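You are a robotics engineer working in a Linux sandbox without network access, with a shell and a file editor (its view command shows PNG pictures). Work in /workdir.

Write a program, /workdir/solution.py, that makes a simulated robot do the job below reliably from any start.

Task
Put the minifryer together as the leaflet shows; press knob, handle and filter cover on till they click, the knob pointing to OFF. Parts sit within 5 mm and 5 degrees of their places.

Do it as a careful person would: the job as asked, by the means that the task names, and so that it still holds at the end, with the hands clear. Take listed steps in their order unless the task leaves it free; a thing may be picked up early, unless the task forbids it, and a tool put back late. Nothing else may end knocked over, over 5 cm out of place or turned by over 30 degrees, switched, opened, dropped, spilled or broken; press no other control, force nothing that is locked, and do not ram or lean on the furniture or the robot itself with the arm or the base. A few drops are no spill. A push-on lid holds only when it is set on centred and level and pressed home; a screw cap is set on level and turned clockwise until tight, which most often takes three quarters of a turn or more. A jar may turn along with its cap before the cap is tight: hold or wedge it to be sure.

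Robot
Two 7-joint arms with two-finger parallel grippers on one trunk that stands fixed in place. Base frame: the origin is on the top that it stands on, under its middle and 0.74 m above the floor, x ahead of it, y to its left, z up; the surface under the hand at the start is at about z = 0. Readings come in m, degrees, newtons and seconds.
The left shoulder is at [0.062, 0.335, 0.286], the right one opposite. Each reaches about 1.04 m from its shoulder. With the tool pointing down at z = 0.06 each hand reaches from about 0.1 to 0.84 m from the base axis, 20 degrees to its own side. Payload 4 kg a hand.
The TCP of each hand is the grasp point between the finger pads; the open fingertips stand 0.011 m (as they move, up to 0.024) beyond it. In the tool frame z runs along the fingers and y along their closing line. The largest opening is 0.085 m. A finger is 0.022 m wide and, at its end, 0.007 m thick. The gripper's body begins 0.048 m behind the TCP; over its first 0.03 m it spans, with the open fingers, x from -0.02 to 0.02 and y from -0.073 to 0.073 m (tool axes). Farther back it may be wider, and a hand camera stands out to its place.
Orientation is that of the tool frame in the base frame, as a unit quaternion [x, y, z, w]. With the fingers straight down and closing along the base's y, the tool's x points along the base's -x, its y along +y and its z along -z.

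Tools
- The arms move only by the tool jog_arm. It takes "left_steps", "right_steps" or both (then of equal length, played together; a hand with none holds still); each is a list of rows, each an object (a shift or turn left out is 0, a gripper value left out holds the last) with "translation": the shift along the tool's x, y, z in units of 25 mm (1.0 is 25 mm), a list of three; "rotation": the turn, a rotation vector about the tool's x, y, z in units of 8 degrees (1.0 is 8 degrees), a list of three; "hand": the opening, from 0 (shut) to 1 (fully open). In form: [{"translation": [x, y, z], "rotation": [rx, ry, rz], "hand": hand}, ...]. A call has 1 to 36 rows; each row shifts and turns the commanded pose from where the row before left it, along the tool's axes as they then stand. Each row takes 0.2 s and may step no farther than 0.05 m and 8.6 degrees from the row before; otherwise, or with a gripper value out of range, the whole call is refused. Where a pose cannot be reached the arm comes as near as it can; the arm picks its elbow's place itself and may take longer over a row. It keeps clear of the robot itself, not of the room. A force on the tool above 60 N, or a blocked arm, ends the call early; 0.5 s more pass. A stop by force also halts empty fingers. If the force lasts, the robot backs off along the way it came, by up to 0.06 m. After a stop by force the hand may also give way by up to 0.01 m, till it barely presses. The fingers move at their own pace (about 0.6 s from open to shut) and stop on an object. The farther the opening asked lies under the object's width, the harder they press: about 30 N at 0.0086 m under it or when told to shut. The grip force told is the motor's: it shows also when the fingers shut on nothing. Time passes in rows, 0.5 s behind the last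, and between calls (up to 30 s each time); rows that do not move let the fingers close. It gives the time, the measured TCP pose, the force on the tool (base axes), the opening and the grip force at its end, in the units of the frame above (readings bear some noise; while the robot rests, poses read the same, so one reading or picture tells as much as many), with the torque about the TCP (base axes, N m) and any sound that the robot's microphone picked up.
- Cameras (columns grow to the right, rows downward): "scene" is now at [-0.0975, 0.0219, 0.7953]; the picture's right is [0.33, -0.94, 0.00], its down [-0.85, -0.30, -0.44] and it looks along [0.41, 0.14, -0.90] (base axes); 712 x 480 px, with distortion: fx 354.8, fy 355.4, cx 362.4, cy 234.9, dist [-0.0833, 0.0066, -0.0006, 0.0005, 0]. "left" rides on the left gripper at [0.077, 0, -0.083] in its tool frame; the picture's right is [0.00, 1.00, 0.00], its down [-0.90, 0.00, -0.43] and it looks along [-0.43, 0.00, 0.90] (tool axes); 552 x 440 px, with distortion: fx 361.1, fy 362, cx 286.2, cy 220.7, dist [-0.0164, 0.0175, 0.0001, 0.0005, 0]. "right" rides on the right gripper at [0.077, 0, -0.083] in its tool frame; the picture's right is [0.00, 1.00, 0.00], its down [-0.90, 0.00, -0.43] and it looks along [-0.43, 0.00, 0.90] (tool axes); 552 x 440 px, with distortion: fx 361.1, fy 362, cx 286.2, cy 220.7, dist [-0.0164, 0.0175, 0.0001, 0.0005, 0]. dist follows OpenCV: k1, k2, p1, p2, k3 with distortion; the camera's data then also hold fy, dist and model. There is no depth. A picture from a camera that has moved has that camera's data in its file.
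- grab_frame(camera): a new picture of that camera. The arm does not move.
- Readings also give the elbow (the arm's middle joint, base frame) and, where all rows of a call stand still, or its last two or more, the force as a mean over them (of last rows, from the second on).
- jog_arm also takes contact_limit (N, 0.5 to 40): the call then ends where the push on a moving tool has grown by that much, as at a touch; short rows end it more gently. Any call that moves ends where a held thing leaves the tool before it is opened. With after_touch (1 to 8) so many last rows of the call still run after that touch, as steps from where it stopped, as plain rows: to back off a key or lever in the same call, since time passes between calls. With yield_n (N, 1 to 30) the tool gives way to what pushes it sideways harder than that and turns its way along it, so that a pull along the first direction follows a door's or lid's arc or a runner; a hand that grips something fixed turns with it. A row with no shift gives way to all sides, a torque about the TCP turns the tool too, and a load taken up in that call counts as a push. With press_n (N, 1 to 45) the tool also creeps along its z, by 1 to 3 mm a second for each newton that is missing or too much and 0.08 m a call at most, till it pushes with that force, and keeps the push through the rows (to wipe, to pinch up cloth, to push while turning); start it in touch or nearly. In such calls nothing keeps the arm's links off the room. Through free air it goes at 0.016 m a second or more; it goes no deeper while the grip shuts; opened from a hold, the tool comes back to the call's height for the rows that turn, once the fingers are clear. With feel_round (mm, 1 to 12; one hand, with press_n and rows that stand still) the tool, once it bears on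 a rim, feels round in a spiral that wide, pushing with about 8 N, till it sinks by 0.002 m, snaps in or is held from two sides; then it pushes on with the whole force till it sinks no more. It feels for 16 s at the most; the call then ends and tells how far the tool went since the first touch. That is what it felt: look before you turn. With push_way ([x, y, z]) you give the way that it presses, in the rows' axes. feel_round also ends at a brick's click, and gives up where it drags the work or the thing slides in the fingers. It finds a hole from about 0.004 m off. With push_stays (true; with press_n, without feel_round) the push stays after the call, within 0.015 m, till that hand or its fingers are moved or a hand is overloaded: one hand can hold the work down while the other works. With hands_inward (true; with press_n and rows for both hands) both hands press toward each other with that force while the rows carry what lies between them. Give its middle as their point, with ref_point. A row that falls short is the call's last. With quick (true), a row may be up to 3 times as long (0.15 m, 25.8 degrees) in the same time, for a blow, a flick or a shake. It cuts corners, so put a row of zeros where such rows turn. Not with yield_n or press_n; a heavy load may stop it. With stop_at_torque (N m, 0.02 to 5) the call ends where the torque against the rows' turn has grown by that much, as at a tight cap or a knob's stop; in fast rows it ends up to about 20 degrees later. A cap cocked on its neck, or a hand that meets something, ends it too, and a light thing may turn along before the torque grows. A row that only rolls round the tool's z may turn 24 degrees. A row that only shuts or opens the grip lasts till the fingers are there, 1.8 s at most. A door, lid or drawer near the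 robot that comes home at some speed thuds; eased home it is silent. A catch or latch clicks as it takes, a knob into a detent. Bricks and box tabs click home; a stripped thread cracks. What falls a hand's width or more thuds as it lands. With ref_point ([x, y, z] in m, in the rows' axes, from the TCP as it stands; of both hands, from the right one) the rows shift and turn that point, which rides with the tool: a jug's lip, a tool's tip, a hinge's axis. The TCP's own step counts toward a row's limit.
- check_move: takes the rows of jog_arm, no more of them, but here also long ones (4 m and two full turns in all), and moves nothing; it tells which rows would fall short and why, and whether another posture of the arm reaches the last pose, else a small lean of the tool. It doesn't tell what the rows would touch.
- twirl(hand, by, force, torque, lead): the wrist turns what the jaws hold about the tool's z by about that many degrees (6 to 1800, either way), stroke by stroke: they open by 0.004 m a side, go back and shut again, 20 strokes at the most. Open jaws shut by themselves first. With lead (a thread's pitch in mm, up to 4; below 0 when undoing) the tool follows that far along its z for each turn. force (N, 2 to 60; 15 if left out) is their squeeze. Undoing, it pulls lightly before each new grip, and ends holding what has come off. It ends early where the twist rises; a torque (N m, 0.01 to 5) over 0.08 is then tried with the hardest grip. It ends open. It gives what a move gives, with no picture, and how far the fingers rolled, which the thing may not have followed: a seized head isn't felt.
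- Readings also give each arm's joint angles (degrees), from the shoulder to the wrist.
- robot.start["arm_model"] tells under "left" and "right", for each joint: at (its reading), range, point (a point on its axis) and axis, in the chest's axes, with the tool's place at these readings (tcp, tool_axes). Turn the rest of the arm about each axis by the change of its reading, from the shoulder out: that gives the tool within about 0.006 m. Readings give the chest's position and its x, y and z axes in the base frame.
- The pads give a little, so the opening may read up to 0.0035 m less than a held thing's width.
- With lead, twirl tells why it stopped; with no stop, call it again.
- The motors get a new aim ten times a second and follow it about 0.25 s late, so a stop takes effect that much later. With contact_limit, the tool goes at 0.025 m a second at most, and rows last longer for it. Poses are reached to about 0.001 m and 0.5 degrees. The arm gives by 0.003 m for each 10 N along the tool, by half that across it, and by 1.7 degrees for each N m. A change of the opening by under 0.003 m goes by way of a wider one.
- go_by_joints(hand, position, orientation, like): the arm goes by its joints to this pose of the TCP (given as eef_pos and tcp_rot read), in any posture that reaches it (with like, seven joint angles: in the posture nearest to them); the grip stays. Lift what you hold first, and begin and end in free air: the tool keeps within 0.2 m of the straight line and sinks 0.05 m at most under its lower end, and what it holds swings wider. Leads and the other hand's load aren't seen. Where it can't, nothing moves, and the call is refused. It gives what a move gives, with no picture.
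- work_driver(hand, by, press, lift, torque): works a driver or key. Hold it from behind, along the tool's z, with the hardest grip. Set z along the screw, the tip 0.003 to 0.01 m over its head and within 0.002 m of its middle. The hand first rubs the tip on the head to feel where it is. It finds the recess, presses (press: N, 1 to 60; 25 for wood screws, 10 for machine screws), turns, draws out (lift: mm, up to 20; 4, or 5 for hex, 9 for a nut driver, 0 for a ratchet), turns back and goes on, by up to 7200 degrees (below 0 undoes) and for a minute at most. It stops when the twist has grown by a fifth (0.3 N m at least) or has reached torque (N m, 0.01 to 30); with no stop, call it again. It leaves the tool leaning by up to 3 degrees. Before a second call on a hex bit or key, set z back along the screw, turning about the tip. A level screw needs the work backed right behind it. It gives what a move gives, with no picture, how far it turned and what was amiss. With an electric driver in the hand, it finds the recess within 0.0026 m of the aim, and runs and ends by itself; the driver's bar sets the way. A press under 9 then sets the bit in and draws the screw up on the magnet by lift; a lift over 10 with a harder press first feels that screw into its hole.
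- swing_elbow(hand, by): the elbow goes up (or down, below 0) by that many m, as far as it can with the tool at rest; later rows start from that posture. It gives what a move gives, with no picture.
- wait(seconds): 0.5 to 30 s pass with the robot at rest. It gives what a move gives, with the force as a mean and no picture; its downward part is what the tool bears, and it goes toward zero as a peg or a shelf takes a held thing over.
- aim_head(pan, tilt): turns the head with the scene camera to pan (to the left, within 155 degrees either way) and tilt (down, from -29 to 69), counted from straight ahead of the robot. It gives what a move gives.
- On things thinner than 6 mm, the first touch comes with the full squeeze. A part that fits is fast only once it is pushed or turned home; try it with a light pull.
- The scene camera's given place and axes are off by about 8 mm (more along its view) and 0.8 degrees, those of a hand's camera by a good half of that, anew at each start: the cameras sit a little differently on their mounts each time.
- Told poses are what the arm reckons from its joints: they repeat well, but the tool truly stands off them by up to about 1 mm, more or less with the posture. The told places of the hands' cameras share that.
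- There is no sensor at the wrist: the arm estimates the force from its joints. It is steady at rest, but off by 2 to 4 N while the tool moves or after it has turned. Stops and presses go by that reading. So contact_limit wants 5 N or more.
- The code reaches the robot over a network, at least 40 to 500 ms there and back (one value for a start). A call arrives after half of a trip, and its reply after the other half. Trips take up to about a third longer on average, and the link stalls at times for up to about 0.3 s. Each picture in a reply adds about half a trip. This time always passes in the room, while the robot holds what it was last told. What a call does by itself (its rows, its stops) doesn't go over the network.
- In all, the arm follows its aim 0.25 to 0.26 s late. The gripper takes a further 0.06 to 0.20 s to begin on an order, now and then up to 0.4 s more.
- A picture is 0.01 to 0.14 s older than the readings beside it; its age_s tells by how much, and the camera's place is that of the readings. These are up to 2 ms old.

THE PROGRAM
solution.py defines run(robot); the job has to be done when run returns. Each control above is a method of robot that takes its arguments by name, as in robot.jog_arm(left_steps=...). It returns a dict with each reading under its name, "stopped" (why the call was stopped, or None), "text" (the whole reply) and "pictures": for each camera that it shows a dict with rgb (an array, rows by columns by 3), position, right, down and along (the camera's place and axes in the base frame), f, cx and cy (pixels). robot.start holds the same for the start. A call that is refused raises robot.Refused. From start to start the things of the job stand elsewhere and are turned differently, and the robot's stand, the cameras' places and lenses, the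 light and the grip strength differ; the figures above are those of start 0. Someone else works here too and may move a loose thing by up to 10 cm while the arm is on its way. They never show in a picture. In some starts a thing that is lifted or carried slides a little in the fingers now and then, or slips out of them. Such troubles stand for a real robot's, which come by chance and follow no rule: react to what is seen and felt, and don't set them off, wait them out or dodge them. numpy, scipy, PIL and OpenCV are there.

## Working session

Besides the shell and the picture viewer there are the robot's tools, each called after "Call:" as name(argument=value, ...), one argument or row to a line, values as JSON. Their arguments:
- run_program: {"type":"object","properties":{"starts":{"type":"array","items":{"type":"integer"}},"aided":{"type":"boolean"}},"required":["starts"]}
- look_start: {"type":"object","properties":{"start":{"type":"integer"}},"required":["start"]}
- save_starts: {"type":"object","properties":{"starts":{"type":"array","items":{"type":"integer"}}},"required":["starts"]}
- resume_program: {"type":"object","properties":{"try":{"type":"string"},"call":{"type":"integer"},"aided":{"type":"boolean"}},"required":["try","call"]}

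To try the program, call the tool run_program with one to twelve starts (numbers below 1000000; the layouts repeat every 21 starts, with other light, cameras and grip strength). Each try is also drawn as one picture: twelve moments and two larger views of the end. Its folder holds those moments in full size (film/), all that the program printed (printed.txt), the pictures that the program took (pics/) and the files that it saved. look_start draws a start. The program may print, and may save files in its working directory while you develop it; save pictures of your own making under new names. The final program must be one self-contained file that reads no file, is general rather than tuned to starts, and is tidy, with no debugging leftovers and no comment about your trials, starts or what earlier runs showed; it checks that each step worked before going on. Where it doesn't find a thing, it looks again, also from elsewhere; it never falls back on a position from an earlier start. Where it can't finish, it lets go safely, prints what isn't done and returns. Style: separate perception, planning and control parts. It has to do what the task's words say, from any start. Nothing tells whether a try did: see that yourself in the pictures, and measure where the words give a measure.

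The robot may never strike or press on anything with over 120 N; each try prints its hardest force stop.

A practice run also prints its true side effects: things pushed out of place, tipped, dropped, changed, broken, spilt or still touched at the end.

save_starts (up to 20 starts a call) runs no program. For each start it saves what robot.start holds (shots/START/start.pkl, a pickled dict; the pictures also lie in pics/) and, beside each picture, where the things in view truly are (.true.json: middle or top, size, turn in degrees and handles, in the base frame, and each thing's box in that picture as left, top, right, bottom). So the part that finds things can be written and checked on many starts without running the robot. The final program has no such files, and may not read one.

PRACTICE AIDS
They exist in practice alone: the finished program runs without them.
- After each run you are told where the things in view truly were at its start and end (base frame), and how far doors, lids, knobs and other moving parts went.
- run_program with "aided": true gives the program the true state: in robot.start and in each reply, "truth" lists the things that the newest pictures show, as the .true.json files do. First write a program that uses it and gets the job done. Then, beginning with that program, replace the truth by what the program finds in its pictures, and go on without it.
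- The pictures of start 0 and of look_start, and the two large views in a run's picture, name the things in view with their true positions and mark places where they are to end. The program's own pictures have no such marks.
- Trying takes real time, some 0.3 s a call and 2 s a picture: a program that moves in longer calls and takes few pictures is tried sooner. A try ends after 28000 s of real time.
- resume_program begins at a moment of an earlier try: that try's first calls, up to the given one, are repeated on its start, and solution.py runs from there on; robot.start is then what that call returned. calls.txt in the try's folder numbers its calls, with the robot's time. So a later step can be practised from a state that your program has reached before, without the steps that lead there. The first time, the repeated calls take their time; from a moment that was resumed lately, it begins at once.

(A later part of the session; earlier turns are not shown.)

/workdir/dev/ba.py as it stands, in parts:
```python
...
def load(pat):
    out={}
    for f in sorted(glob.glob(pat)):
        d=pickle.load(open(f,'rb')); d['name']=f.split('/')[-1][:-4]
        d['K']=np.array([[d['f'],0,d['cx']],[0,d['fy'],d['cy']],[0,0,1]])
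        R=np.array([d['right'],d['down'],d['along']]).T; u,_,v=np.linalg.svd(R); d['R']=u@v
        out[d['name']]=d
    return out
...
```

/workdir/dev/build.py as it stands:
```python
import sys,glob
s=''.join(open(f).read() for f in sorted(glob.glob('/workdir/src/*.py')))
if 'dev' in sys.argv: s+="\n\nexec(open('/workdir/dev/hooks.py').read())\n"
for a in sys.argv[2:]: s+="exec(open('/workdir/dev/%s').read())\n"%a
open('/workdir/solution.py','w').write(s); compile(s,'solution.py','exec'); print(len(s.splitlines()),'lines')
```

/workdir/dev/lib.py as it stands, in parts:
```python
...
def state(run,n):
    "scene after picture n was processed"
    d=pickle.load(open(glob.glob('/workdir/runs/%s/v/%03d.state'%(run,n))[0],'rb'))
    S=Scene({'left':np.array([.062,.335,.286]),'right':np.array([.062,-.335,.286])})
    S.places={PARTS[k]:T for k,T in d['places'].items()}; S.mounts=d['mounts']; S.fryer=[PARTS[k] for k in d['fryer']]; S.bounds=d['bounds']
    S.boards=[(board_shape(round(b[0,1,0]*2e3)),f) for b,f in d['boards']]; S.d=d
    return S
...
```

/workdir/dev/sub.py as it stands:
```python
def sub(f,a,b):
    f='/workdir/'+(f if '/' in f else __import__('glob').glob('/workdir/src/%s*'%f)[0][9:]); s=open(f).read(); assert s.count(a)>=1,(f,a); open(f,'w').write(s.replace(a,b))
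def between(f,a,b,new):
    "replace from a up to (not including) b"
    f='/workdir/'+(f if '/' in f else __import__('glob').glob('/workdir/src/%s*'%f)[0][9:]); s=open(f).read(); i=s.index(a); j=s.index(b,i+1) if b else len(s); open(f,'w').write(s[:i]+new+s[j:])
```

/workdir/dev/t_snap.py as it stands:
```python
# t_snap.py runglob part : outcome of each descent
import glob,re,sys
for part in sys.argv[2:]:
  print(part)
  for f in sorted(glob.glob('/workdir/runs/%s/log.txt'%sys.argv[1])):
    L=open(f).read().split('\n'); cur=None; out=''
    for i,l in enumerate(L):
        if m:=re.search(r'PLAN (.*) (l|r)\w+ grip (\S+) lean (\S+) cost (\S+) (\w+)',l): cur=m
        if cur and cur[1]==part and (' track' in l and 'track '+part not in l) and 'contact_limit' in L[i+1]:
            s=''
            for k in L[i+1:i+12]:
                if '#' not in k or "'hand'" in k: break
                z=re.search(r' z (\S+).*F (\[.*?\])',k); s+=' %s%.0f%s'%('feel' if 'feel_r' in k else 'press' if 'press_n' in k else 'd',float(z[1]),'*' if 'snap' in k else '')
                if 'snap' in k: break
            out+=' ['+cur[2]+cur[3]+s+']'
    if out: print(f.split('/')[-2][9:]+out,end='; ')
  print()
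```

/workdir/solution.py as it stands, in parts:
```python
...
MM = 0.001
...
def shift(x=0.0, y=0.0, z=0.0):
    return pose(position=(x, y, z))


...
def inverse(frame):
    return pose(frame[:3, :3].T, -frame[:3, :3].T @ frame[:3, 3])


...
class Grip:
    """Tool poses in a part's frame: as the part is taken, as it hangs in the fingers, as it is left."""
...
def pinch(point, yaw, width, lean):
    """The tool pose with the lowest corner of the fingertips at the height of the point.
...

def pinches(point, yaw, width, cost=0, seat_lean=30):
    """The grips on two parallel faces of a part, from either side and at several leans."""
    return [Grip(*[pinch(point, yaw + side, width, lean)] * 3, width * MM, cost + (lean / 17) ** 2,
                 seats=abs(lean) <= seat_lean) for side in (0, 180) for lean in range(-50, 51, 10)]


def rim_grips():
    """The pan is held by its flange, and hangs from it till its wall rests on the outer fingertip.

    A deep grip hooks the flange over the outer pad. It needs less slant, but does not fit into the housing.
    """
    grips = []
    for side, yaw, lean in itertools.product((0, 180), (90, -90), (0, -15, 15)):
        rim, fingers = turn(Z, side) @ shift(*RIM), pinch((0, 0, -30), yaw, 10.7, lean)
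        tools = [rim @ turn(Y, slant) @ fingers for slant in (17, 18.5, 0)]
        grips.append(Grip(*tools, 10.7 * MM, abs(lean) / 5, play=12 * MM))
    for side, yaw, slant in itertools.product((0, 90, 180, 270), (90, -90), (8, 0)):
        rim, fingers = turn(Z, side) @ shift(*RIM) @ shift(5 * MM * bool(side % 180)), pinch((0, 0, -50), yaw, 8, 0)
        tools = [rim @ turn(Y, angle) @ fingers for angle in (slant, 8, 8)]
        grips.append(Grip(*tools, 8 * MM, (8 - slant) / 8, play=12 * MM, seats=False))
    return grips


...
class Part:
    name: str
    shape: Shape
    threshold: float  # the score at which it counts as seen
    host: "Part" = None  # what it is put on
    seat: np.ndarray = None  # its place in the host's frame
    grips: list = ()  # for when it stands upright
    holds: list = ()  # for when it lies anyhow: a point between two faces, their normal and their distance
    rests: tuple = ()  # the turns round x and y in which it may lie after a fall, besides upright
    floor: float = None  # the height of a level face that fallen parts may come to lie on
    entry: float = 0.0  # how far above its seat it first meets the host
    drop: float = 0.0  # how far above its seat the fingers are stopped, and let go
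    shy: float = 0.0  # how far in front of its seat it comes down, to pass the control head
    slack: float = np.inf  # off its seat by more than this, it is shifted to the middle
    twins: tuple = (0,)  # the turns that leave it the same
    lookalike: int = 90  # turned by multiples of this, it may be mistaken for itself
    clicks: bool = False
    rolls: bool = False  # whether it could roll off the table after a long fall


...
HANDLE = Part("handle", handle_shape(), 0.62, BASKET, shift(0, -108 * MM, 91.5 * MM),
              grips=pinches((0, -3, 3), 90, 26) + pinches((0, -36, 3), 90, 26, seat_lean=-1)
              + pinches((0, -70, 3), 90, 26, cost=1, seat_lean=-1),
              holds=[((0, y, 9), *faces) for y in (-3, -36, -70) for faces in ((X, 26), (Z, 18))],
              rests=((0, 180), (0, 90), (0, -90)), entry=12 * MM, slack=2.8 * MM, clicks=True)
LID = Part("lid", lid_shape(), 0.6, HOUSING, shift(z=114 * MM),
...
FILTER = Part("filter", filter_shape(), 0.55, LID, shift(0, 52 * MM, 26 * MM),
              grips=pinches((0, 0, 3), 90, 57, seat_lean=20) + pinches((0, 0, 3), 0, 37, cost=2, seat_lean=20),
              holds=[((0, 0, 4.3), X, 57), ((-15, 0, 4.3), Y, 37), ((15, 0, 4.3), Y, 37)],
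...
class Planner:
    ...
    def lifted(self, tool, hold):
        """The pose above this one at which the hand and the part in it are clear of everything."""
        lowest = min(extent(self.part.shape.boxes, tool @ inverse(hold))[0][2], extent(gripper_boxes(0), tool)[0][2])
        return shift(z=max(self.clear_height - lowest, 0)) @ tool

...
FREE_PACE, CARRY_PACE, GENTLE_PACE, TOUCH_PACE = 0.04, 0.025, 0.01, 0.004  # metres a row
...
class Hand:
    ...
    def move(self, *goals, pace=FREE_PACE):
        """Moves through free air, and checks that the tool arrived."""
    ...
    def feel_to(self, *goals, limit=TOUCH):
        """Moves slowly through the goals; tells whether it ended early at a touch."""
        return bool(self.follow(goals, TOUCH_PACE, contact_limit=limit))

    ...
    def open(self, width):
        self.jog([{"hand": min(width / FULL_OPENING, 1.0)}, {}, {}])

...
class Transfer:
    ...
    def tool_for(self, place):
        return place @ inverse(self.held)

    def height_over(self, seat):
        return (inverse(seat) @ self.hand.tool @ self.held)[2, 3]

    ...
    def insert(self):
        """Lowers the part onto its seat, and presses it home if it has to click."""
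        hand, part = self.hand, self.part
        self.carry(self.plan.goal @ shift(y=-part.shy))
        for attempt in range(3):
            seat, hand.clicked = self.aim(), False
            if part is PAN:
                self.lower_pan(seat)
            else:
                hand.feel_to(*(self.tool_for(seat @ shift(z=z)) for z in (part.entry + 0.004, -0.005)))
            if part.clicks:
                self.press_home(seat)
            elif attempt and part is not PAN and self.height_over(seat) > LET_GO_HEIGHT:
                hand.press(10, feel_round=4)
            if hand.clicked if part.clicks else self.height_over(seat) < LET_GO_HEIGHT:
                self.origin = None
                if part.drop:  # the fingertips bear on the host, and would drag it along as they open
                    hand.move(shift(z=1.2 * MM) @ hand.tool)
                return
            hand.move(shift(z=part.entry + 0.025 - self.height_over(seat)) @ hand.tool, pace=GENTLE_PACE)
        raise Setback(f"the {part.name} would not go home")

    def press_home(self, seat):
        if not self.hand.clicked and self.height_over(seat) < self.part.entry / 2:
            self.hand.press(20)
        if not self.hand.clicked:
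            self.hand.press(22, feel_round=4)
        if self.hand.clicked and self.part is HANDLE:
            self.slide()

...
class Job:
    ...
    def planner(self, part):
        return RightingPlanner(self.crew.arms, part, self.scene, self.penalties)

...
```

```bash
cd /workdir/dev && cat > tmp.py <<'E'
from sub import *
sub('42','''            hand.move(shift(z=part.entry + 0.025 - self.height_over(seat)) @ hand.tool, pace=GENTLE_PACE)''','''            hand.move(self.planner.lifted(hand.tool, inverse(self.held)), pace=GENTLE_PACE)''')
sub('42','''                hand.feel_to(*(self.tool_for(seat @ shift(z=z)) for z in (part.entry + 0.004, -0.005)))
''','''                self.lower(seat)
''')
sub('42','''    def press_home(self, seat):
''','''    def lower(self, seat):
        """Lowers the part till it touches; where it misses the mouth of its seat, tries a little to each side."""
        hand, part = self.hand, self.part
        for x, y in part.pecks:
            hand.feel_to(*(self.tool_for(seat @ shift(x * MM, y * MM, z)) for z in (part.entry + 0.004, -0.005)))
            if hand.clicked or self.height_over(seat) < part.entry / 2 or (x, y) == part.pecks[-1]:
                return
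            hand.move(shift(z=4 * MM) @ hand.tool)

    def press_home(self, seat):
''')
sub('13','''    twins: tuple = (0,)''','''    pecks: tuple = ((0, 0),)  # the spots, in mm from its seat, at which it is tried
    twins: tuple = (0,)''')
sub('13','''entry=12 * MM, slack=2.8 * MM, clicks=True)''','''entry=12 * MM, slack=2.8 * MM, clicks=True,
              pecks=((0, 0), (0, 1.6), (0, -1.6), (1.4, -0.8), (-1.4, -0.8), (-1.4, 0.8), (1.4, 0.8)))''')
between('13','def pinches','def rim_grips','''def pinches(point, yaw, width, costs=(0, 0), seat_lean=30):
    """The grips on two parallel faces of a part, with the camera on either side and at several leans."""
    return [Grip(*[pinch(point, yaw + side, width, lean)] * 3, width * MM, cost + (lean / 17) ** 2, seats=abs(lean) <= seat_lean)
            for side, cost in zip((0, 180), costs) for lean in range(-50, 51, 10)]


''')
sub('13','pinches((0, -3, 3), 90, 26) +','pinches((0, -3, 3), 90, 26, costs=(1, 0)) +')
sub('13','cost=1, seat','costs=(1, 1), seat')
sub('13','cost=2, seat','costs=(2, 2), seat')
E
python tmp.py; cd ..; python dev/build.py dev && python -c "
import ast;ast.parse(open('solution.py').read())"
```

```text
2086 lines
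```

Call:
run_program(
  starts=[96,97],
  aided=true,
)

```text
start 96: the program ran to its end; ended at 814 s after 402 calls; force stops 0; side effects: none; picture: runs/028_start96/film.png
truly, at the start (base frame, m): minifryer housing middle [0.377, 0.185, 0.062], turned -95.0 degrees; oil pan middle [0.208, 0.595, 0.058], turned 103.0 degrees; control head middle [0.5, -0.348, 0.082], turned -26.0 degrees; small fry basket middle [0.453, 0.473, 0.06], turned -179.0 degrees; minifryer lid middle [0.435, -0.051, 0.034], turned -90.0 degrees; grease filter middle [0.181, -0.059, 0.01], turned -30.0 degrees; heat knob middle [0.266, -0.325, 0.011], turned 107.0 degrees; basket handle middle [0.243, 0.414, 0.017], turned 54.0 degrees; filter cover middle [0.203, -0.172, 0.015], turned 89.0 degrees; minifryer leaflet middle [0.645, 0.184, 0.133], turned -90.0 degrees; blue prep board middle [0.365, -0.121, 0.004], turned -90.0 degrees
truly, at the end (base frame, m): minifryer housing middle [0.377, 0.185, 0.062], turned -95.0 degrees; oil pan middle [0.371, 0.183, 0.071], turned 85.0 degrees; control head middle [0.41, 0.181, 0.105], turned -95.0 degrees; small fry basket middle [0.338, 0.188, 0.086], turned -95.0 degrees; minifryer lid middle [0.37, 0.185, 0.141], turned -95.0 degrees; heat knob middle [0.484, 0.175, 0.187], turned -96.0 degrees; basket handle middle [0.223, 0.199, 0.136], turned -95.0 degrees; filter cover middle [0.422, 0.18, 0.147], turned 85.0 degrees

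start 97: the program ran to its end; ended at 1208 s after 591 calls; force stops 0; side effects: none; picture: runs/028_start97/film.png
truly, at the start (base frame, m): minifryer housing middle [0.352, 0.245, 0.062], turned -77.0 degrees; oil pan middle [0.178, 0.637, 0.057], turned -53.0 degrees; control head middle [0.562, -0.231, 0.083], turned 92.0 degrees; small fry basket middle [0.46, 0.493, 0.06], turned -180.0 degrees; minifryer lid middle [0.363, 0.022, 0.034], turned 4.0 degrees; grease filter middle [0.106, 0.211, 0.005], turned 104.0 degrees; heat knob middle [0.213, -0.173, 0.019], turned 52.0 degrees; basket handle middle [0.308, 0.403, 0.017], turned 106.0 degrees; filter cover middle [0.173, -0.046, 0.012], turned 19.0 degrees; blue prep board middle [0.365, -0.071, 0.004], turned -90.0 degrees; minifryer leaflet middle [0.645, 0.234, 0.133], turned -90.0 degrees
truly, at the end (base frame, m): minifryer housing middle [0.352, 0.245, 0.062], turned -77.0 degrees; oil pan middle [0.348, 0.245, 0.071], turned -78.0 degrees; control head middle [0.386, 0.253, 0.106], turned -77.0 degrees; small fry basket middle [0.318, 0.241, 0.087], turned -82.0 degrees; minifryer lid middle [0.348, 0.246, 0.14], turned -79.0 degrees; heat knob middle [0.46, 0.27, 0.186], turned -76.0 degrees; basket handle middle [0.203, 0.226, 0.136], turned -82.0 degrees; filter cover middle [0.399, 0.257, 0.147], turned 101.0 degrees
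Trying again: the handle would not go home
Trying again: the handle is not where it was
```

```bash
cd /workdir/dev; python ev.py '028_*'; awk '/PLAN basket/,/PLAN lid/' ../runs/028_start97/log.txt | grep -v track_fryer | cut -c1-165 | head -120
```

```text
96 | pan L4/23 c4.5 ctr | head R15/10 c0.5 | knob L6/10 c0.5 | basket L16/0 c0.1 | handle L25/20 c6.2 RELAY | handle R15/10 c0.5 | lid L5/0 c0.1 | filter L16/0 c0.3 | cover L5/0 c0.1 => worst 3.2 mm 1 deg
97 | pan L3/17 c1.6 v15 slid 3/2 ctr | head L14/20 c1.7 | knob L16/0 c0.2 feel+ | basket L16/0 c0.1 v48 slid 4/3 | handle L4/10 c5.2 feel feel v66 slid 3/6 feel 658.0 !the handle would not go home! | handle L26/10 c4.8 RELAY | handle L16/0 c0.1 785.4 !the handle is not where it was! | handle R16/0 c0.1 ctr | lid L16/0 c0.1 | filter L35/30 c10.6 RELAY | filter L5/0 c0.1 | cover L16/0 c0.5 => worst 12.7 mm 5 deg
 401.1 PLAN basket left grip 16 lean 0 cost 0.1 seat
 412.1   v44 track basket True 0.77/0.8 (0.0 -0.9 -0.0 | 0.0 -0.0 0.2) err(-1.4 -0.2 0.4 yaw 0.0 tilt 0.1/0)
 415.4     #179 l jog_arm {'hand': 34} z 250.0 w 34.0 F [0.2, -0.4, -1.5] G 0.1  
 418.0   v45 track basket True 0.76/0.7 (0.3 -0.3 0.1 | 0.1 -0.1 -0.1) err(-1.6 0.1 0.5 yaw -0.1 tilt 0.2/0)
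 423.1     #183 l jog_arm {'contact_limit': 8} z 114.5 w 34.0 F [-0.4, 0.6, 0.4] G 0.1  
 424.3   v46 track basket True 0.73/0.7 (-0.1 1.1 0.6 | 0.1 0.1 0.1) err(-1.6 -0.9 1.0 yaw -0.0 tilt 0.2/0)
 426.5     #186 l jog_arm {'hand': 0} z 114.9 w 22.0 F [-0.1, 0.7, 0.6] G 22.1  
 432.9   v47 held basket 0.76/0.7 0.76/0.7 (0.4 0.3 0.7 | 0.8 -0.1 0.3) w 22.0 err(-1.0 0.5 1.1 yaw 0.1 tilt 0.8/0)
 439.5   v48 held basket 0.69/0.7 0.69/0.7 (-0.1 -3.8 -3.7 | -2.9 0.1 -0.1) w 22.0 err(0.4 -0.5 2.1 yaw -0.2 tilt 3.0/4)
 444.6   v49 held basket 0.69/0.7 0.70/0.7 (-0.0 -0.4 -0.4 | -0.4 0.1 -0.1) w 22.0 err(0.2 0.1 2.1 yaw 0.2 tilt 0.0/1)
 448.1   v50 held basket 0.72/0.7 0.74/0.7 (0.7 -1.5 -1.5 | -0.7 -0.1 -0.4) w 22.0 err(-0.2 -0.7 0.7 yaw -0.7 tilt 0.0/0)
 451.2   v51 held basket 0.73/0.7 0.67/0.7 (0.0 -0.2 -0.2 | -0.0 0.0 -0.0) w 22.0 err(-1.1 -0.4 0.7 yaw -0.8 tilt 0.0/0)
 458.9     #203 l jog_arm {'contact_limit': 8} z 147.4 w 22.0 F [1.4, 0.6, 1.7] G 22.8  STOP stopped in row 26 (left hand): the force on the tool changed by as much 
 461.7     #205 l jog_arm {'hand': 34} z 148.0 w 34.4 F [0.5, 0.0, 1.1] G 0.0  
 465.4     #207 l jog_arm {'hand': 85} z 250.4 w 85.0 F [0.7, -0.9, 0.0] G 0.1  
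 476.5   v54 track_seated basket True 0.79/2.7 0.79/2.7 0.79/2.7 (-0.3 0.8 -5.1 | -0.1 -0.1 0.1) err(-0.0 -0.6 1.8 yaw 0.4 tilt 0.0/0)
 476.5   v54 track_seated basket True 0.79/2.6 0.79/2.6 0.79/2.7 (-0.0 0.0 0.1 | 0.0 -0.0 0.0) err(0.0 -0.6 1.9 yaw 0.4 tilt 0.0/0)
 476.5 DONE basket (0.2 -4.6 -0.5 | -0.0 -0.0 0.1) TRUE(0 -6 -1 yaw 0 tilt 0)
 476.5 PLAN handle left grip 4 lean 10 cost 5.2 seat
 483.6   v55 track handle True 0.88/1.0 (0.1 0.4 -0.0 | -0.0 0.0 0.1) err(-1.0 -0.5 0.2 yaw 0.1 tilt 0.0/0)
 487.3     #221 l jog_arm {'hand': 38} z 250.1 w 37.6 F [0.0, 0.1, 1.0] G 0.0  
 490.6   v56 track handle True 0.81/1.0 (-0.2 0.4 -0.6 | 0.1 0.0 0.1) err(-1.3 -0.7 -0.5 yaw 0.2 tilt 0.1/0)
 495.6     #225 l jog_arm {'contact_limit': 8} z 36.4 w 37.6 F [-0.4, 0.3, -0.2] G 0.1  
 496.8   v57 track handle True 0.85/1.0 (0.2 1.8 -0.9 | -0.1 -0.0 -0.1) err(-3.1 -1.1 -1.4 yaw 0.1 tilt 0.1/0)
 499.0     #228 l jog_arm {'hand': 0} z 36.6 w 26.0 F [-0.7, -0.1, 0.1] G 22.5  
 505.4   v58 held handle 0.78/1.0 0.79/1.0 (-0.6 -0.5 0.4 | -1.6 0.0 0.6) w 26.0 err(-2.4 -1.6 -1.0 yaw 0.4 tilt 1.6/0)
 514.1   v59 held handle 0.82/1.0 0.74/1.0 (-0.0 0.1 -0.4 | 0.4 0.1 0.0) w 26.0 err(1.9 1.4 -0.6 yaw 0.6 tilt 0.1/2)
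 514.1   v59 track basket True 0.64/0.2 (-0.1 -0.0 -0.1 | 0.0 -0.0 0.0) err(-1.9 0.0 1.6 yaw 0.5 tilt 0.0/0)
 518.1   v60 held handle 0.83/1.0 0.73/1.0 (-0.1 0.0 0.1 | 0.0 0.1 0.0) w 26.0 err(1.7 1.4 -0.5 yaw 0.1 tilt 0.0/1)
 518.1   v60 track basket True 0.81/0.1 (-0.1 -0.6 -0.1 | -0.0 -0.0 0.0) err(-1.7 0.5 1.2 yaw -0.4 tilt 0.0/0)
 521.6   v61 held handle 0.79/1.0 0.74/1.0 (-0.0 0.0 -0.2 | -0.0 0.1 -0.0) w 26.0 err(1.1 0.9 -0.7 yaw -0.4 tilt 0.0/1)
 521.6   v61 track basket True 0.79/0.1 (0.0 0.0 0.0 | 0.0 0.0 0.0) err(-1.7 0.5 1.2 yaw -0.4 tilt 0.0/0)
 524.5   v62 held handle 0.83/1.0 0.73/1.0 (-0.1 0.0 0.1 | 0.1 0.1 0.0) w 26.0 err(1.7 1.4 -0.6 yaw -0.4 tilt 0.0/1)
 524.5   v62 track basket True 0.79/0.1 (0.0 0.0 0.0 | 0.0 0.0 0.0) err(-1.7 0.5 1.2 yaw -0.4 tilt 0.0/0)
 527.9     #245 l jog_arm {'contact_limit': 8} z 166.7 w 26.0 F [1.0, 0.8, 1.2] G 22.5  STOP stopped in row 5 (left hand): the force on the tool changed by as much a
 532.6     #247 l jog_arm {'contact_limit': 8} z 166.8 w 26.0 F [-0.2, 0.9, 0.2] G 23.3  STOP stopped in row 5 (left hand): the force on the tool changed by as much 
 535.2     #249 l jog_arm {'contact_limit': 8} z 166.9 w 26.0 F [-0.1, -0.3, 1.7] G 22.8  STOP stopped in row 5 (left hand): the force on the tool changed by as much
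 538.0     #251 l jog_arm {'contact_limit': 8} z 166.7 w 26.0 F [-0.1, 1.2, 2.1] G 23.0  STOP stopped in row 4 (left hand): the force on the tool changed by as much 
 540.6     #253 l jog_arm {'contact_limit': 8} z 166.5 w 26.0 F [-0.2, 0.6, 1.7] G 23.2  STOP stopped in row 5 (left hand): the force on the tool changed by as much 
 543.4     #255 l jog_arm {'contact_limit': 8} z 166.6 w 26.0 F [1.0, 1.3, 2.2] G 23.0  STOP stopped in row 5 (left hand): the force on the tool changed by as much a
 546.1     #257 l jog_arm {'contact_limit': 8} z 166.8 w 26.0 F [0.8, -1.6, 1.6] G 22.8  STOP stopped in row 5 (left hand): the force on the tool changed by as much 
 563.2     #258 l jog_arm {'press_n': 22, 'feel_round': 4} z 166.2 w 26.0 F [-0.6, -3.2, 9.4] G 22.3  
 568.0   v63 held handle 0.81/1.0 0.81/1.0 (0.0 -0.0 -0.1 | -0.0 0.1 -0.2) w 26.0 err(1.3 1.0 -0.6 yaw -0.3 tilt 0.0/1)
 568.0   v63 track basket True 0.70/0.2 (1.9 0.0 -0.1 | 0.0 0.1 0.1) err(-12.7 -2.1 0.1 yaw 0.7 tilt 0.1/0)
 572.3   v64 held handle 0.79/1.0 0.75/1.0 (0.1 0.0 0.2 | 0.2 -0.1 -0.0) w 26.0 err(1.4 1.2 -1.2 yaw -0.3 tilt 0.0/1)
 572.3   v64 track basket True 0.57/0.1 (-0.1 -0.6 -0.1 | -0.0 -0.0 0.0) err(-12.8 -1.9 -0.2 yaw 0.2 tilt 0.0/0)
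 576.0   v65 held handle 0.82/1.0 0.73/1.0 (0.0 -0.0 -0.0 | -0.1 -0.0 -0.0) w 26.0 err(1.2 1.0 -0.7 yaw 0.1 tilt 0.0/1)
 576.0   v65 track basket True 0.42/0.1 (0.0 0.0 0.0 | 0.0 0.0 0.0) err(-12.8 -1.9 -0.2 yaw 0.2 tilt 0.0/0)
 579.3     #270 l jog_arm {'contact_limit': 8} z 166.3 w 26.0 F [0.4, -0.1, 1.4] G 23.0  STOP stopped in row 4 (left hand): the force on the tool changed by as much 
 582.0     #272 l jog_arm {'contact_limit': 8} z 166.0 w 26.0 F [1.2, -1.1, 1.4] G 23.0  STOP stopped in row 5 (left hand): the force on the tool changed by as much 
 584.6     #274 l jog_arm {'contact_limit': 8} z 166.0 w 26.0 F [0.7, 0.6, 0.5] G 22.8  STOP stopped in row 5 (left hand): the force on the tool changed by as much a
 587.5     #276 l jog_arm {'contact_limit': 8} z 166.0 w 26.0 F [1.1, 0.0, 0.5] G 22.7  STOP stopped in row 5 (left hand): the force on the tool changed by as much a
 590.1     #278 l jog_arm {'contact_limit': 8} z 165.9 w 26.0 F [0.6, 1.0, 0.4] G 23.3  STOP stopped in row 5 (left hand): the force on the tool changed by as much a
 592.8     #280 l jog_arm {'contact_limit': 8} z 166.2 w 26.0 F [0.0, 0.6, 0.6] G 22.7  STOP stopped in row 5 (left hand): the force on the tool changed by as much a
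 595.4     #282 l jog_arm {'contact_limit': 8} z 166.2 w 26.0 F [1.6, 0.5, 1.8] G 22.9  STOP stopped in row 5 (left hand): the force on the tool changed by as much a
 607.6     #283 l jog_arm {'press_n': 22, 'feel_round': 4} z 151.1 w 26.0 F [0.2, 1.0, 3.4] G 22.6  STOP stopped in row 8 (left hand): it sank and bears again, or is
 611.9   v66 held handle 0.71/1.0 0.83/1.0 (0.0 -1.2 3.3 | 6.3 -0.2 -0.1) w 26.0 err(-0.3 1.4 -0.6 yaw 0.4 tilt 8.1/9)
 611.9   v66 track basket True 0.67/0.2 (-1.4 -0.0 -0.0 | 0.0 -0.0 0.0) err(-12.8 -2.9 -0.0 yaw -2.1 tilt 0.1/0)
 616.6   v67 held handle 0.84/1.0 0.84/1.0 (-0.0 -0.0 0.4 | 0.7 0.0 0.0) w 26.0 err(-0.7 1.2 -0.2 yaw 0.2 tilt 0.0/1)
 616.6   v67 track basket True 0.51/0.1 (0.0 0.0 0.0 | 0.0 0.0 0.0) err(-12.8 -2.9 -0.0 yaw -2.1 tilt 0.1/0)
 619.7   v68 held handle 0.86/1.0 0.86/1.0 (0.0 -0.1 -0.0 | -0.1 0.0 -0.0) w 26.0 err(-0.3 0.4 -0.4 yaw -0.2 tilt 0.0/0)
 619.7   v68 track basket True 0.38/0.0 (0.0 0.0 0.0 | 0.0 0.0 0.0) err(-12.8 -2.9 -0.0 yaw -2.1 tilt 0.1/0)
 623.0     #294 l jog_arm {'contact_limit': 8} z 164.5 w 26.0 F [-0.8, -1.2, 0.6] G 22.7  STOP stopped in row 4 (left hand): the force on the tool changed by as much
 625.5     #296 l jog_arm {'contact_limit': 8} z 164.6 w 26.0 F [1.6, -0.9, 1.5] G 23.0  STOP stopped in row 4 (left hand): the force on the tool changed by as much 
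 628.0     #298 l jog_arm {'contact_limit': 8} z 164.8 w 26.0 F [-1.9, 0.7, 0.8] G 22.6  STOP stopped in row 4 (left hand): the force on the tool changed by as much 
 630.7     #300 l jog_arm {'contact_limit': 8} z 164.8 w 26.0 F [-2.0, -0.8, 1.2] G 22.7  STOP stopped in row 4 (left hand): the force on the tool changed by as much
 633.3     #302 l jog_arm {'contact_limit': 8} z 164.6 w 26.0 F [0.3, 0.0, 1.2] G 22.7  STOP stopped in row 4 (left hand): the force on the tool changed by as much a
 635.8     #304 l jog_arm {'contact_limit': 8} z 164.7 w 26.0 F [0.0, 0.4, 0.3] G 22.9  STOP stopped in row 4 (left hand): the force on the tool changed by as much a
 638.3     #306 l jog_arm {'contact_limit': 8} z 164.8 w 26.0 F [-0.6, -0.7, 2.0] G 22.9  STOP stopped in row 4 (left hand): the force on the tool changed by as much
 655.5     #307 l jog_arm {'press_n': 22, 'feel_round': 4} z 164.4 w 26.0 F [-1.8, 0.8, 10.9] G 22.9  
 658.0 SETBACK the handle would not go home
 671.4     #312 l jog_arm {'contact_limit': 8} z 34.9 w 26.0 F [-0.5, -1.0, 2.2] G 22.6  STOP stopped in row 12 (left hand): the force on the tool changed by as much
 672.9     #313 l jog_arm {'hand': 38} z 34.9 w 38.4 F [-0.8, -0.8, 1.6] G 0.1  
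 677.2     #315 l jog_arm {'hand': 85} z 250.3 w 85.0 F [0.3, 0.1, -0.5] G 0.0  
 686.7   v70 find_fallen handle 0.91/2.0 at [0.27  0.392 0.009] tilt 2 0.91/2.0 0.91/2.0 0.91/2.0  
 686.7   v70 accept handle False 0.90/2.0  err(-0.8 -0.2 0.3 yaw 0.4 tilt 0.0/0)
 686.7 PLAN handle left grip 26 lean 10 cost 4.8 RELAY
 699.7   v71 track handle True 0.84/1.0 (-0.1 -0.1 -0.0 | -0.0 0.0 0.0) err(-0.8 -0.3 0.2 yaw 0.4 tilt 0.0/0)
 703.1     #327 l jog_arm {'hand': 38} z 249.9 w 37.6 F [-0.1, -0.7, 0.4] G 0.1  
 706.3   v72 track handle True 0.85/1.0 (-0.3 0.3 -0.2 | -0.0 0.0 0.1) err(-1.0 -0.6 0.0 yaw 0.5 tilt 0.0/0)
 711.1     #331 l jog_arm {'contact_limit': 8} z 36.6 w 37.6 F [-0.3, -0.5, 0.4] G 0.1  
 712.3   v73 track handle True 0.88/1.0 (-0.2 0.3 -0.1 | 0.1 -0.0 0.1) err(-1.2 -0.8 -0.2 yaw 0.6 tilt 0.1/0)
 714.5     #334 l jog_arm {'hand': 0} z 36.8 w 26.0 F [-0.8, -0.2, -1.0] G 22.5  
 720.9   v74 held handle 0.88/1.0 0.89/1.0 (-0.5 -0.3 0.3 | -0.1 0.0 -0.3) w 26.0 err(-0.3 -1.1 -0.7 yaw 0.5 tilt 0.0/0)
 734.9     #340 l jog_arm {'contact_limit': 8} z 36.0 w 26.0 F [0.5, 0.0, 0.3] G 22.5  STOP stopped in row 13 (left hand): the force on the tool changed by as much a
 736.9     #341 l jog_arm {'hand': 38} z 35.9 w 38.4 F [-0.1, -0.8, -0.6] G 0.1  
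 741.4     #343 l jog_arm {'hand': 85} z 250.6 w 85.0 F [1.4, -0.7, -0.3] G 0.1  
 755.3   v77 find_fallen handle 0.93/2.0 at [ 0.397 -0.211  0.009] tilt 1 0.93/2.0 0.93/2.0 0.93/2.0  
 755.3   v77 accept handle False 0.92/2.0  err(-0.6 1.1 0.2 yaw -0.4 tilt 0.0/0)
 755.3 PLAN handle left grip 16 lean 0 cost 0.1 seat
 771.9   v78 track handle True 0.93/1.0 (1.0 0.2 0.0 | 0.0 0.0 0.0) err(-0.4 0.1 0.2 yaw -0.3 tilt 0.0/0)
 775.7     #357 l jog_arm {'hand': 38} z 250.5 w 38.4 F [-2.1, 0.5, -4.0] G 0.1  
 778.9   v79 track handle True 0.92/1.0 (-0.1 -0.1 -0.3 | 0.1 -0.0 -0.1) err(-0.5 0.3 -0.1 yaw -0.4 tilt 0.1/0)
 784.1     #361 l jog_arm {'contact_limit': 8} z 35.4 w 38.4 F [-0.9, 0.0, -1.3] G 0.0  
 785.4   v80 track handle False 0.00/0.8 (0.0 0.0 0.0 | 0.0 0.0 0.0) err(-53.5 -43.7 -0.1 yaw 5.6 tilt 0.1/0)
 785.4 SETBACK the handle is not where it was
 790.3     #365 l jog_arm {'hand': 85} z 249.6 w 85.0 F [0.1, 0.1, 0.7] G 0.2  
 801.6   v82 find_fallen handle 0.90/2.0 at [ 0.45  -0.171  0.007] tilt 3 0.90/2.0 0.90/2.0 0.90/2.0  
 801.6   v82 accept handle False 0.89/2.0  err(0.0 0.3 -0.1 yaw -0.5 tilt 0.0/0)
 801.6 PLAN handle right grip 16 lean 0 cost 0.1 seat
 820.1   v83 track handle True 0.86/1.0 (0.1 1.2 0.1 | -0.0 0.0 -0.0) err(1.2 0.1 0.1 yaw -0.5 tilt 0.0/0)
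 823.5     #378 r jog_arm {'hand': 38} z 250.3 w 38.4 F [4.5, 0.3, -2.7] G 0.1  
 826.7   v84 track handle True 0.94/1.0 (0.1 0.4 -0.1 | 0.1 0.0 0.1) err(1.6 -0.1 -0.1 yaw -0.4 tilt 0.1/0)
 831.7     #382 r jog_arm {'contact_limit': 8} z 34.8 w 38.4 F [-1.3, 0.7, 0.7] G 0.1  
 833.0   v85 track handle True 0.86/0.8 (0.1 0.1 -0.4 | 0.0 0.0 0.1) err(1.7 -0.3 -0.5 yaw -0.3 tilt 0.1/0)
 835.0     #385 r jog_arm {'hand': 0} z 34.8 w 26.0 F [-1.6, -0.2, 0.3] G 23.0  
 841.4   v86 held handle 0.87/0.8 0.87/0.8 (0.2 0.0 0.0 | -0.2 0.1 0.0) w 26.0 err(1.1 -0.6 -0.5 yaw -0.4 tilt 0.4/0)
 848.6   v87 held handle 0.81/0.8 0.79/0.8 (0.0 0.2 -0.0 | 0.3 0.1 -0.0) w 26.0 err(1.9 0.0 -0.5 yaw -0.3 tilt 0.5/1)
 848.6   v87 track basket True 0.45/0.6 (-0.9 3.0 -0.0 | -0.1 -0.0 0.6) err(-6.7 -3.4 0.3 yaw -0.2 tilt 0.1/0)
 852.7   v88 held handle 0.81/0.8 0.82/0.8 (-0.0 0.0 0.1 | -0.2 0.1 -0.0) w 26.0 err(1.5 -0.1 0.0 yaw -0.4 tilt 0.0/0)
 852.7   v88 track basket True 0.48/0.6 (-0.9 3.3 0.1 | -0.5 -0.1 0.7) err(-3.5 -1.9 -0.1 yaw 0.4 tilt 0.6/0)
 856.0   v89 held handle 0.83/0.8 0.81/0.8 (-0.1 0.0 0.1 | -0.1 0.2 0.0) w 26.0 err(1.8 0.5 0.4 yaw -0.5 tilt 0.0/0)
 856.0   v89 track basket True 0.61/0.5 (-0.2 3.0 -0.0 | -0.3 -0.0 0.1) err(-0.2 -0.9 -0.3 yaw 0.5 tilt 0.9/0)
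 859.1   v90 held handle 0.83/0.8 0.84/0.8 (-0.1 -0.3 -0.1 | -0.5 0.3 0.0) w 26.0 err(1.5 0.2 0.7 yaw -0.4 tilt 0.0/1)
 859.1   v90 track basket True 0.76/0.5 (-0.3 1.6 -0.0 | -0.0 -0.1 0.3) err(1.3 -0.3 -0.3 yaw 0.8 tilt 1.0/0)
 862.9     #402 r jog_arm {'contact_limit': 8} z 153.5 w 26.0 F [-1.7, -3.0, 4.6] G 22.9 HEARD snap 
 864.1     #403 r jog_arm {'contact_limit': 8} z 153.3 w 26.0 F [2.3, -0.3, 5.7] G 22.9  
 866.1     #404 r jog_arm {'hand': 38} z 153.2 w 38.4 F [-0.4, -0.8, 0.7] G 0.0  
 870.6     #407 r jog_arm {'hand': 85} z 250.5 w 85.0 F [0.7, 0.7, 0.0] G 0.0  
 882.0   v93 track_seated basket True 0.83/2.5 0.83/2.5 0.83/2.5 (0.3 -0.3 -0.5 | 0.1 -0.0 -0.1) err(1.2 0.3 -1.3 yaw 0.3 tilt 0.1/0)
```

```bash
cd /workdir/dev && awk '/882.0   v93/,/PLAN lid/' ../runs/028_start97/log.txt | cut -c1-175 | head -40; grep -E "v(5[0-9]|6[0-2]) track_fryer" ../runs/028_start97/log.txt | cut -c1-150; cat show.py held.py; python -c "
from lib import *
S=state('028_start97',20);print({k:(v[:3]*1e3).round(1).tolist()+np.degrees(v[3:]).round(2).tolist() for k,v in S.mounts.items()})"
```

```text
 882.0   v93 track_fryer housing True 0.60/1.7 0.60/1.7 (0.3 -0.3 -0.3 | -0.0 0.0 -0.3) err(-0.1 -1.1 -0.3 yaw 0.5 tilt 0.1/0)
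 882.0   v93 track_seated basket True 0.83/2.5 0.83/2.5 0.83/2.5 (0.3 -0.3 -0.5 | 0.1 -0.0 -0.1) err(1.2 0.3 -1.3 yaw 0.3 tilt 0.1/0)
 882.0   v93 track_fryer housing True 0.61/1.6 0.61/1.6 (-0.1 0.1 -0.1 | -0.0 -0.0 -0.1) err(0.0 -1.0 -0.3 yaw 0.4 tilt 0.1/0)
 882.0   v93 track_seated basket True 0.82/2.5 0.82/2.5 0.82/2.5 (0.2 -0.1 -0.0 | 0.0 0.0 -0.1) err(1.2 0.3 -1.4 yaw 0.0 tilt 0.1/0)
 882.0 DONE handle (0.8 2.8 -0.8 | 0.1 -0.0 0.1) TRUE(3 1 1 yaw 0 tilt 0)
 882.0 CENTRE handle
 889.6   v94 track handle True 0.85/1.0 (0.1 -0.1 0.2 | -0.1 0.0 0.0) err(1.5 0.2 -1.4 yaw 0.5 tilt 0.0/0)
 893.1     #421 r jog_arm {'hand': 38} z 249.1 w 37.6 F [2.1, -0.3, -0.4] G 0.0  
 895.5   v95 track handle True 0.83/1.0 (-0.1 0.4 0.1 | 0.0 0.0 0.0) err(1.9 0.4 -1.3 yaw 0.5 tilt 0.0/0)
 900.5     #425 r jog_arm {'contact_limit': 8} z 152.5 w 37.6 F [-0.7, -0.4, -2.7] G 0.0  
 901.8   v96 track handle True 0.83/0.8 (0.1 0.3 0.6 | -0.0 0.0 -0.1) err(2.2 0.4 -0.7 yaw 0.3 tilt 0.0/0)
 903.7     #428 r jog_arm {'hand': 0} z 153.0 w 26.0 F [0.0, 0.8, -2.0] G 22.8  
 904.8     #429 r jog_arm {'contact_limit': 8} z 154.1 w 26.0 F [0.6, -0.7, -2.9] G 22.8  
 906.5     #430 r jog_arm {'hand': 38} z 154.0 w 38.4 F [1.3, -0.5, -1.7] G 0.1  
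 909.9     #432 r jog_arm {'hand': 85} z 248.6 w 84.8 F [-2.2, -0.2, 0.1] G 0.0  
 921.2   v99 track_fryer housing True 0.57/1.6 0.57/1.6 (0.2 0.1 0.2 | 0.0 0.0 0.1) err(0.1 -1.2 -0.1 yaw 0.4 tilt 0.1/0)
 921.2   v99 track_seated basket True 0.83/2.5 0.83/2.5 0.83/2.4 (0.5 -0.9 -2.1 | -0.0 0.0 -0.2) err(1.7 0.3 -1.0 yaw 0.3 tilt 0.0/0)
 921.2   v99 track_fryer housing True 0.61/1.6 0.61/1.6 (-0.1 0.1 -0.1 | 0.0 -0.0 -0.1) err(0.2 -1.1 -0.2 yaw 0.3 tilt 0.1/0)
 921.2   v99 track_seated basket True 0.83/2.5 0.83/2.5 0.83/2.5 (0.2 -0.1 -0.0 | -0.0 -0.0 -0.1) err(1.7 0.3 -1.1 yaw 0.1 tilt 0.0/0)
 921.2 DONE handle (0.3 -1.3 -1.0 | -0.0 -0.1 -0.1) TRUE(2 -3 1 yaw 0 tilt 0)
 921.2 PLAN lid left grip 16 lean 0 cost 0.1 seat
 448.1   v50 track_fryer housing True 0.45/0.4 0.45/0.4 0.40/0.4 (0.3 -2.0 -0.2 | 0.0 -0.0 -0.1) err(-5.3 -1.3 0.8 yaw 0.3 tilt 0.1/0)
 451.2   v51 track_fryer housing True 0.48/0.4 0.47/0.4 0.44/0.4 (0.2 -1.6 -0.1 | 0.0 -0.0 -0.0) err(-6.8 -1.8 0.6 yaw 0.3 tilt 0.1/0)
 476.5   v54 track_fryer housing True 0.58/2.3 0.43/2.3 0.28/2.2 (0.1 6.0 0.6 | -0.0 0.0 -0.0) err(-1.0 -0.6 1.3 yaw 0.2 tilt 0.1/0)
 476.5   v54 track_fryer housing True 0.59/2.3 0.59/2.3 (-0.0 -0.1 0.1 | -0.0 0.0 0.0) err(-1.0 -0.6 1.4 yaw 0.2 tilt 0.1/0)
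 514.1   v59 track_fryer housing True 0.59/0.3 0.59/0.3 (-1.1 -1.7 -0.2 | 0.0 0.0 0.1) err(-2.9 0.1 1.2 yaw 0.3 tilt 0.1/0)
 518.1   v60 track_fryer housing True 0.53/0.2 0.53/0.2 0.40/0.2 (0.4 0.9 -0.3 | 0.0 -0.0 -1.0) err(-2.0 -0.2 0.9 yaw -0.6 tilt 0.1/0)
 521.6   v61 track_fryer housing True 0.53/0.2 (0.0 0.0 0.0 | 0.0 0.0 0.0) err(-2.0 -0.2 0.9 yaw -0.6 tilt 0.1/0)
 524.5   v62 track_fryer housing True 0.54/0.2 (0.0 0.0 0.0 | 0.0 0.0 0.0) err(-2.0 -0.2 0.9 yaw -0.6 tilt 0.1/0)
# show.py run cols scale n1 n2 ... : pictures with the state after each drawn in
from lib import *
run,cols,scale=sys.argv[1],int(sys.argv[2]),float(sys.argv[3]); ims=[]
for a in sys.argv[4:]:
    n=int(a.rstrip('r')); S=state(run,max(n,10)); v=pic(run,n,S)
    tr=[] if a.endswith('r') else [Trace(v,p.shape,T,S.others(p)) for p,T in S.places.items()]
    ims.append(draw(v,tr,scale,crop=False))
sheet('/tmp/s.png',ims,cols)
# held.py run part size n... : crops round a part, raw and with its edges
from lib import *
run,p,size=sys.argv[1],PARTS[sys.argv[2]],int(sys.argv[3]); a=[];b=[]
for n in map(int,sys.argv[4:]):
    S=state(run,max(n,10)); v=pic(run,n,S); t=Trace(v,p.shape,S.places[p],S.others(p))
    b.append(draw(v,[t],size=size)); t.index=t.index[:0]; a.append(draw(v,[t],size=size))
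sheet('/tmp/s.png',a+b,len(a))
{'left': [-0.8, 2.3, -4.7, 0.6, 0.18, 0.22], 'right': [-0.5, -3.3, -3.1, 0.05, 0.16, -0.02]}
```

```bash
cd /workdir/dev && awk '/PLAN lid/,/END/' ../runs/028_start97/log.txt | grep -E "PLAN|DONE|STOP|track (filter|lid) " | cut -c1-175 | head -40; cat ../src/12_gripper.py; cat > tmp.py <<'E'
from lib import *
last=None
for f in sorted(glob.glob('/workdir/runs/028_start97/v/1*.pkl')):
    d=pickle.load(open(f,'rb'))
    for t in d['truth']:
        if t['name']=='basket handle' and (t['centre'],t['yaw'])!=last: last=t['centre'],t['yaw']; print(f[-7:],last)
E
python tmp.py; ls ../runs/028_start97/film
```

```text
 921.2 PLAN lid left grip 16 lean 0 cost 0.1 seat
 936.4   v100 track lid True 0.91/1.0 (-1.2 0.2 -0.5 | -0.1 -0.1 0.1) err(-1.3 0.0 -1.3 yaw -0.3 tilt 0.1/0)
 942.8   v101 track lid True 0.91/0.9 (-0.0 0.1 0.5 | -0.1 0.3 0.0) err(-1.2 0.2 -0.8 yaw -0.3 tilt 0.4/0)
 949.1   v102 track lid True 0.87/0.7 (0.3 -0.0 0.4 | 0.2 -0.2 -0.0) err(-1.0 0.1 -0.4 yaw -0.3 tilt 0.1/0)
 974.7     #468 l jog_arm {'contact_limit': 8} z 169.4 w 16.0 F [-0.1, 0.6, -2.2] G 22.5  STOP stopped in row 7 (left hand): the force on the tool changed by as much as was as
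 990.5 DONE lid (1.2 -0.7 -0.8 | 0.0 0.1 -0.1) TRUE(1 1 0 yaw 0 tilt 0)
 990.5 PLAN filter left grip 35 lean 30 cost 10.6 RELAY
1022.3   v110 track filter True 0.89/0.5 (-1.7 -0.1 0.0 | 0.0 0.0 -0.6) err(-0.8 0.8 -1.0 yaw -0.2 tilt 0.0/0)
1029.3   v111 track filter True 0.80/1.0 (0.1 -0.3 0.5 | -0.0 0.1 0.0) err(-1.0 0.7 -0.6 yaw -0.2 tilt 0.1/0)
1035.5   v112 track filter True 0.70/1.0 (-1.1 0.1 0.3 | 0.0 -0.2 0.3) err(-1.2 1.8 -0.3 yaw 0.2 tilt 0.1/0)
1055.5     #498 l jog_arm {'contact_limit': 8} z 36.5 w 36.8 F [1.2, 0.8, 1.1] G 23.5  STOP stopped in row 13 (left hand): the force on the tool changed by as much as was aske
1073.8 PLAN filter left grip 5 lean 0 cost 0.1 seat
1081.2   v117 track filter True 0.83/1.0 (-0.1 0.8 -0.2 | 0.0 -0.0 0.0) err(-1.8 1.0 -0.9 yaw -0.1 tilt 0.0/0)
1087.6   v118 track filter True 0.91/1.0 (-0.1 -0.4 0.1 | 0.1 0.0 0.2) err(-1.6 0.6 -0.8 yaw 0.1 tilt 0.1/0)
1093.8   v119 track filter True 0.90/1.0 (-0.0 0.2 -0.2 | 0.2 0.0 0.0) err(-1.7 0.7 -1.0 yaw 0.1 tilt 0.4/0)
1107.5   v121 track lid True 0.85/0.7 (-0.2 -0.4 0.0 | 0.2 0.0 -0.3) err(-0.4 -0.0 0.5 yaw 0.2 tilt 0.2/0)
1111.3   v122 track lid True 0.83/0.5 (-0.1 -0.4 -0.2 | -0.1 0.1 -0.0) err(-0.7 -0.3 -0.1 yaw 0.2 tilt 0.2/0)
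1114.8   v123 track lid True 0.78/0.3 (-0.3 0.0 0.2 | 0.0 -0.1 -0.2) err(-0.6 -0.3 0.1 yaw 0.3 tilt 0.1/0)
1118.4     #536 l jog_arm {'contact_limit': 8} z 169.2 w 56.8 F [-1.7, -0.2, 0.6] G 22.7  STOP stopped in row 6 (left hand): the force on the tool changed by as much as was as
1135.3   v126 track lid True 0.81/1.8 (-0.1 0.2 0.2 | 0.1 -0.2 -0.0) err(-0.5 -0.1 0.3 yaw 0.3 tilt 0.2/0)
1135.3   v126 track lid True 0.82/1.8 (-0.1 0.0 0.0 | 0.0 -0.0 -0.1) err(-0.5 -0.1 0.3 yaw 0.3 tilt 0.2/0)
1135.3 DONE filter (1.0 -0.4 -0.3 | 0.1 -0.0 -1.0) TRUE(-1 2 0 yaw -2 tilt 0)
1135.3 PLAN filter cover left grip 16 lean 0 cost 0.5 seat
1143.2   v127 track filter cover True 0.85/1.0 (0.6 -1.2 -0.2 | 0.0 0.0 0.0) err(-0.4 0.3 -1.2 yaw -0.0 tilt 6.6/7)
1149.6   v128 track filter cover True 0.88/1.0 (0.2 -0.7 0.2 | -0.0 0.1 0.1) err(-0.8 0.9 -1.0 yaw 0.1 tilt 6.7/7)
1155.9   v129 track filter cover True 0.89/1.0 (-0.2 0.1 0.1 | -0.1 0.2 0.1) err(-0.7 0.8 -0.9 yaw 0.1 tilt 6.8/7)
1171.6   v131 track lid True 0.76/0.3 (-0.4 0.2 0.2 | 0.1 0.0 -0.2) err(-0.6 0.1 0.6 yaw 0.2 tilt 0.3/0)
1175.6   v132 track lid True 0.77/0.4 (-0.1 -0.3 -0.2 | -0.2 0.1 -0.0) err(-0.7 -0.2 0.1 yaw 0.3 tilt 0.1/0)
1179.1   v133 track lid True 0.71/0.2 (-0.2 0.7 -0.3 | 0.2 0.1 -0.3) err(-0.0 -0.1 -0.3 yaw 0.1 tilt 0.3/0)
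1182.1   v134 track lid True 0.73/0.2 (-0.2 -0.5 0.0 | 0.0 -0.1 0.0) err(-0.4 -0.1 -0.2 yaw 0.2 tilt 0.4/0)
1186.2     #578 l jog_arm {'contact_limit': 8} z 158.0 w 72.4 F [-0.8, -1.0, -0.8] G 22.5 HEARD snap STOP stopped in row 6 (left hand): the force on the tool changed by as muc
1202.6   v137 track lid True 0.85/1.3 (0.0 0.7 0.5 | -0.2 -0.1 0.0) err(0.3 -0.1 0.5 yaw 0.3 tilt 0.1/0)
1202.6   v137 track lid True 0.85/1.3 (-0.1 0.1 0.1 | -0.0 -0.0 -0.0) err(0.3 -0.1 0.6 yaw 0.3 tilt 0.1/0)
1202.6 DONE filter cover (0.7 -0.5 -0.6 | 0.1 -0.0 -1.3) TRUE(-1 1 0 yaw -2 tilt 0)
CAMERA_MOUNT = pose(np.array([[0, -0.9026, -0.4305], [1, 0, 0], [0, -0.4305, 0.9026]]), (0.077, 0, -0.083))
FULL_OPENING = 0.085
TIP_BOXES, FINGER_BOXES = 4, 16  # how many of the hand's boxes make up its fingertips, and its fingers


def fingertip(opening):
    """How far the fingertips stand beyond the TCP at this opening."""
    return np.sqrt(0.0575 ** 2 - (opening / 2 - 0.0057) ** 2) - 0.033


@lru_cache(64)
def gripper_boxes(opening):
    """Boxes that hold the hand, in the tool frame, from the fingertips to the wrist."""
    half, tip = opening / 2 / MM, fingertip(opening) / MM
    knuckle = 62 + half / 7
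    finger = [(span(11), (half, half + 7), (tip - 38, tip)),
              (span(8), (half + 7, half + 13), (tip - 38, tip - 5)),
              (span(19), (half + 3, half + 20), (tip - 54, tip - 37)),
              (span(14), (half + 18, half + 31), (tip - 56, tip - 43))]
    for share in (0.25, 0.5, 0.75, 1):
        outer = half + 31 + share * (knuckle - half - 31)
        inner = (half + 3) * (1 - share)
        finger.append((span(19), (inner, max(outer + 3, half + 26)), (tip - 62 - 36 * share, tip - 46 - 34 * share)))
    hand = Shape(1)
    for xs, ys, zs in finger:
        for side in (-1, 1):
            hand.box(xs, side * np.array(ys), zs)
    hand.box(span(20), span(30), (-100, -48))
    hand.post(0, 0, 39, (-350, -95))
    hand.box((-56, -30), span(18), (-122, -82))
    hand.box((66, 102), span(13), (-114, -79))
    hand.box((38, 70), span(5), (-126, -100))
    hand.box((38, 82), span(46), (-175, -138))
    return hand.boxes


def stand_shape(shoulders):
    """Boxes that hold the mast of the scene camera and the columns of the arms."""
    stand = Shape(1)
    stand.box((-80, 40), span(55), (0, 100))
    stand.box((-100, 60), span(30), (80, 170))
    stand.box((-200, 10), span(30), (100, 900))
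    for x, y, z in np.array(shoulders) / MM:
        stand.post(x, y, 46, (0, z))
        stand.post(x, y, 56, span(50, z))
    return stand


100.pkl ([0.2, 0.208, 0.136], -77.0)
113.pkl ([0.203, 0.226, 0.136], -82.0)
00_0s.png
01_30s.png
02_91s.png
03_155s.png
04_224s.png
05_288s.png
06_400s.png
07_497s.png
08_698s.png
09_863s.png
10_1142s.png
11_1208s.png
```

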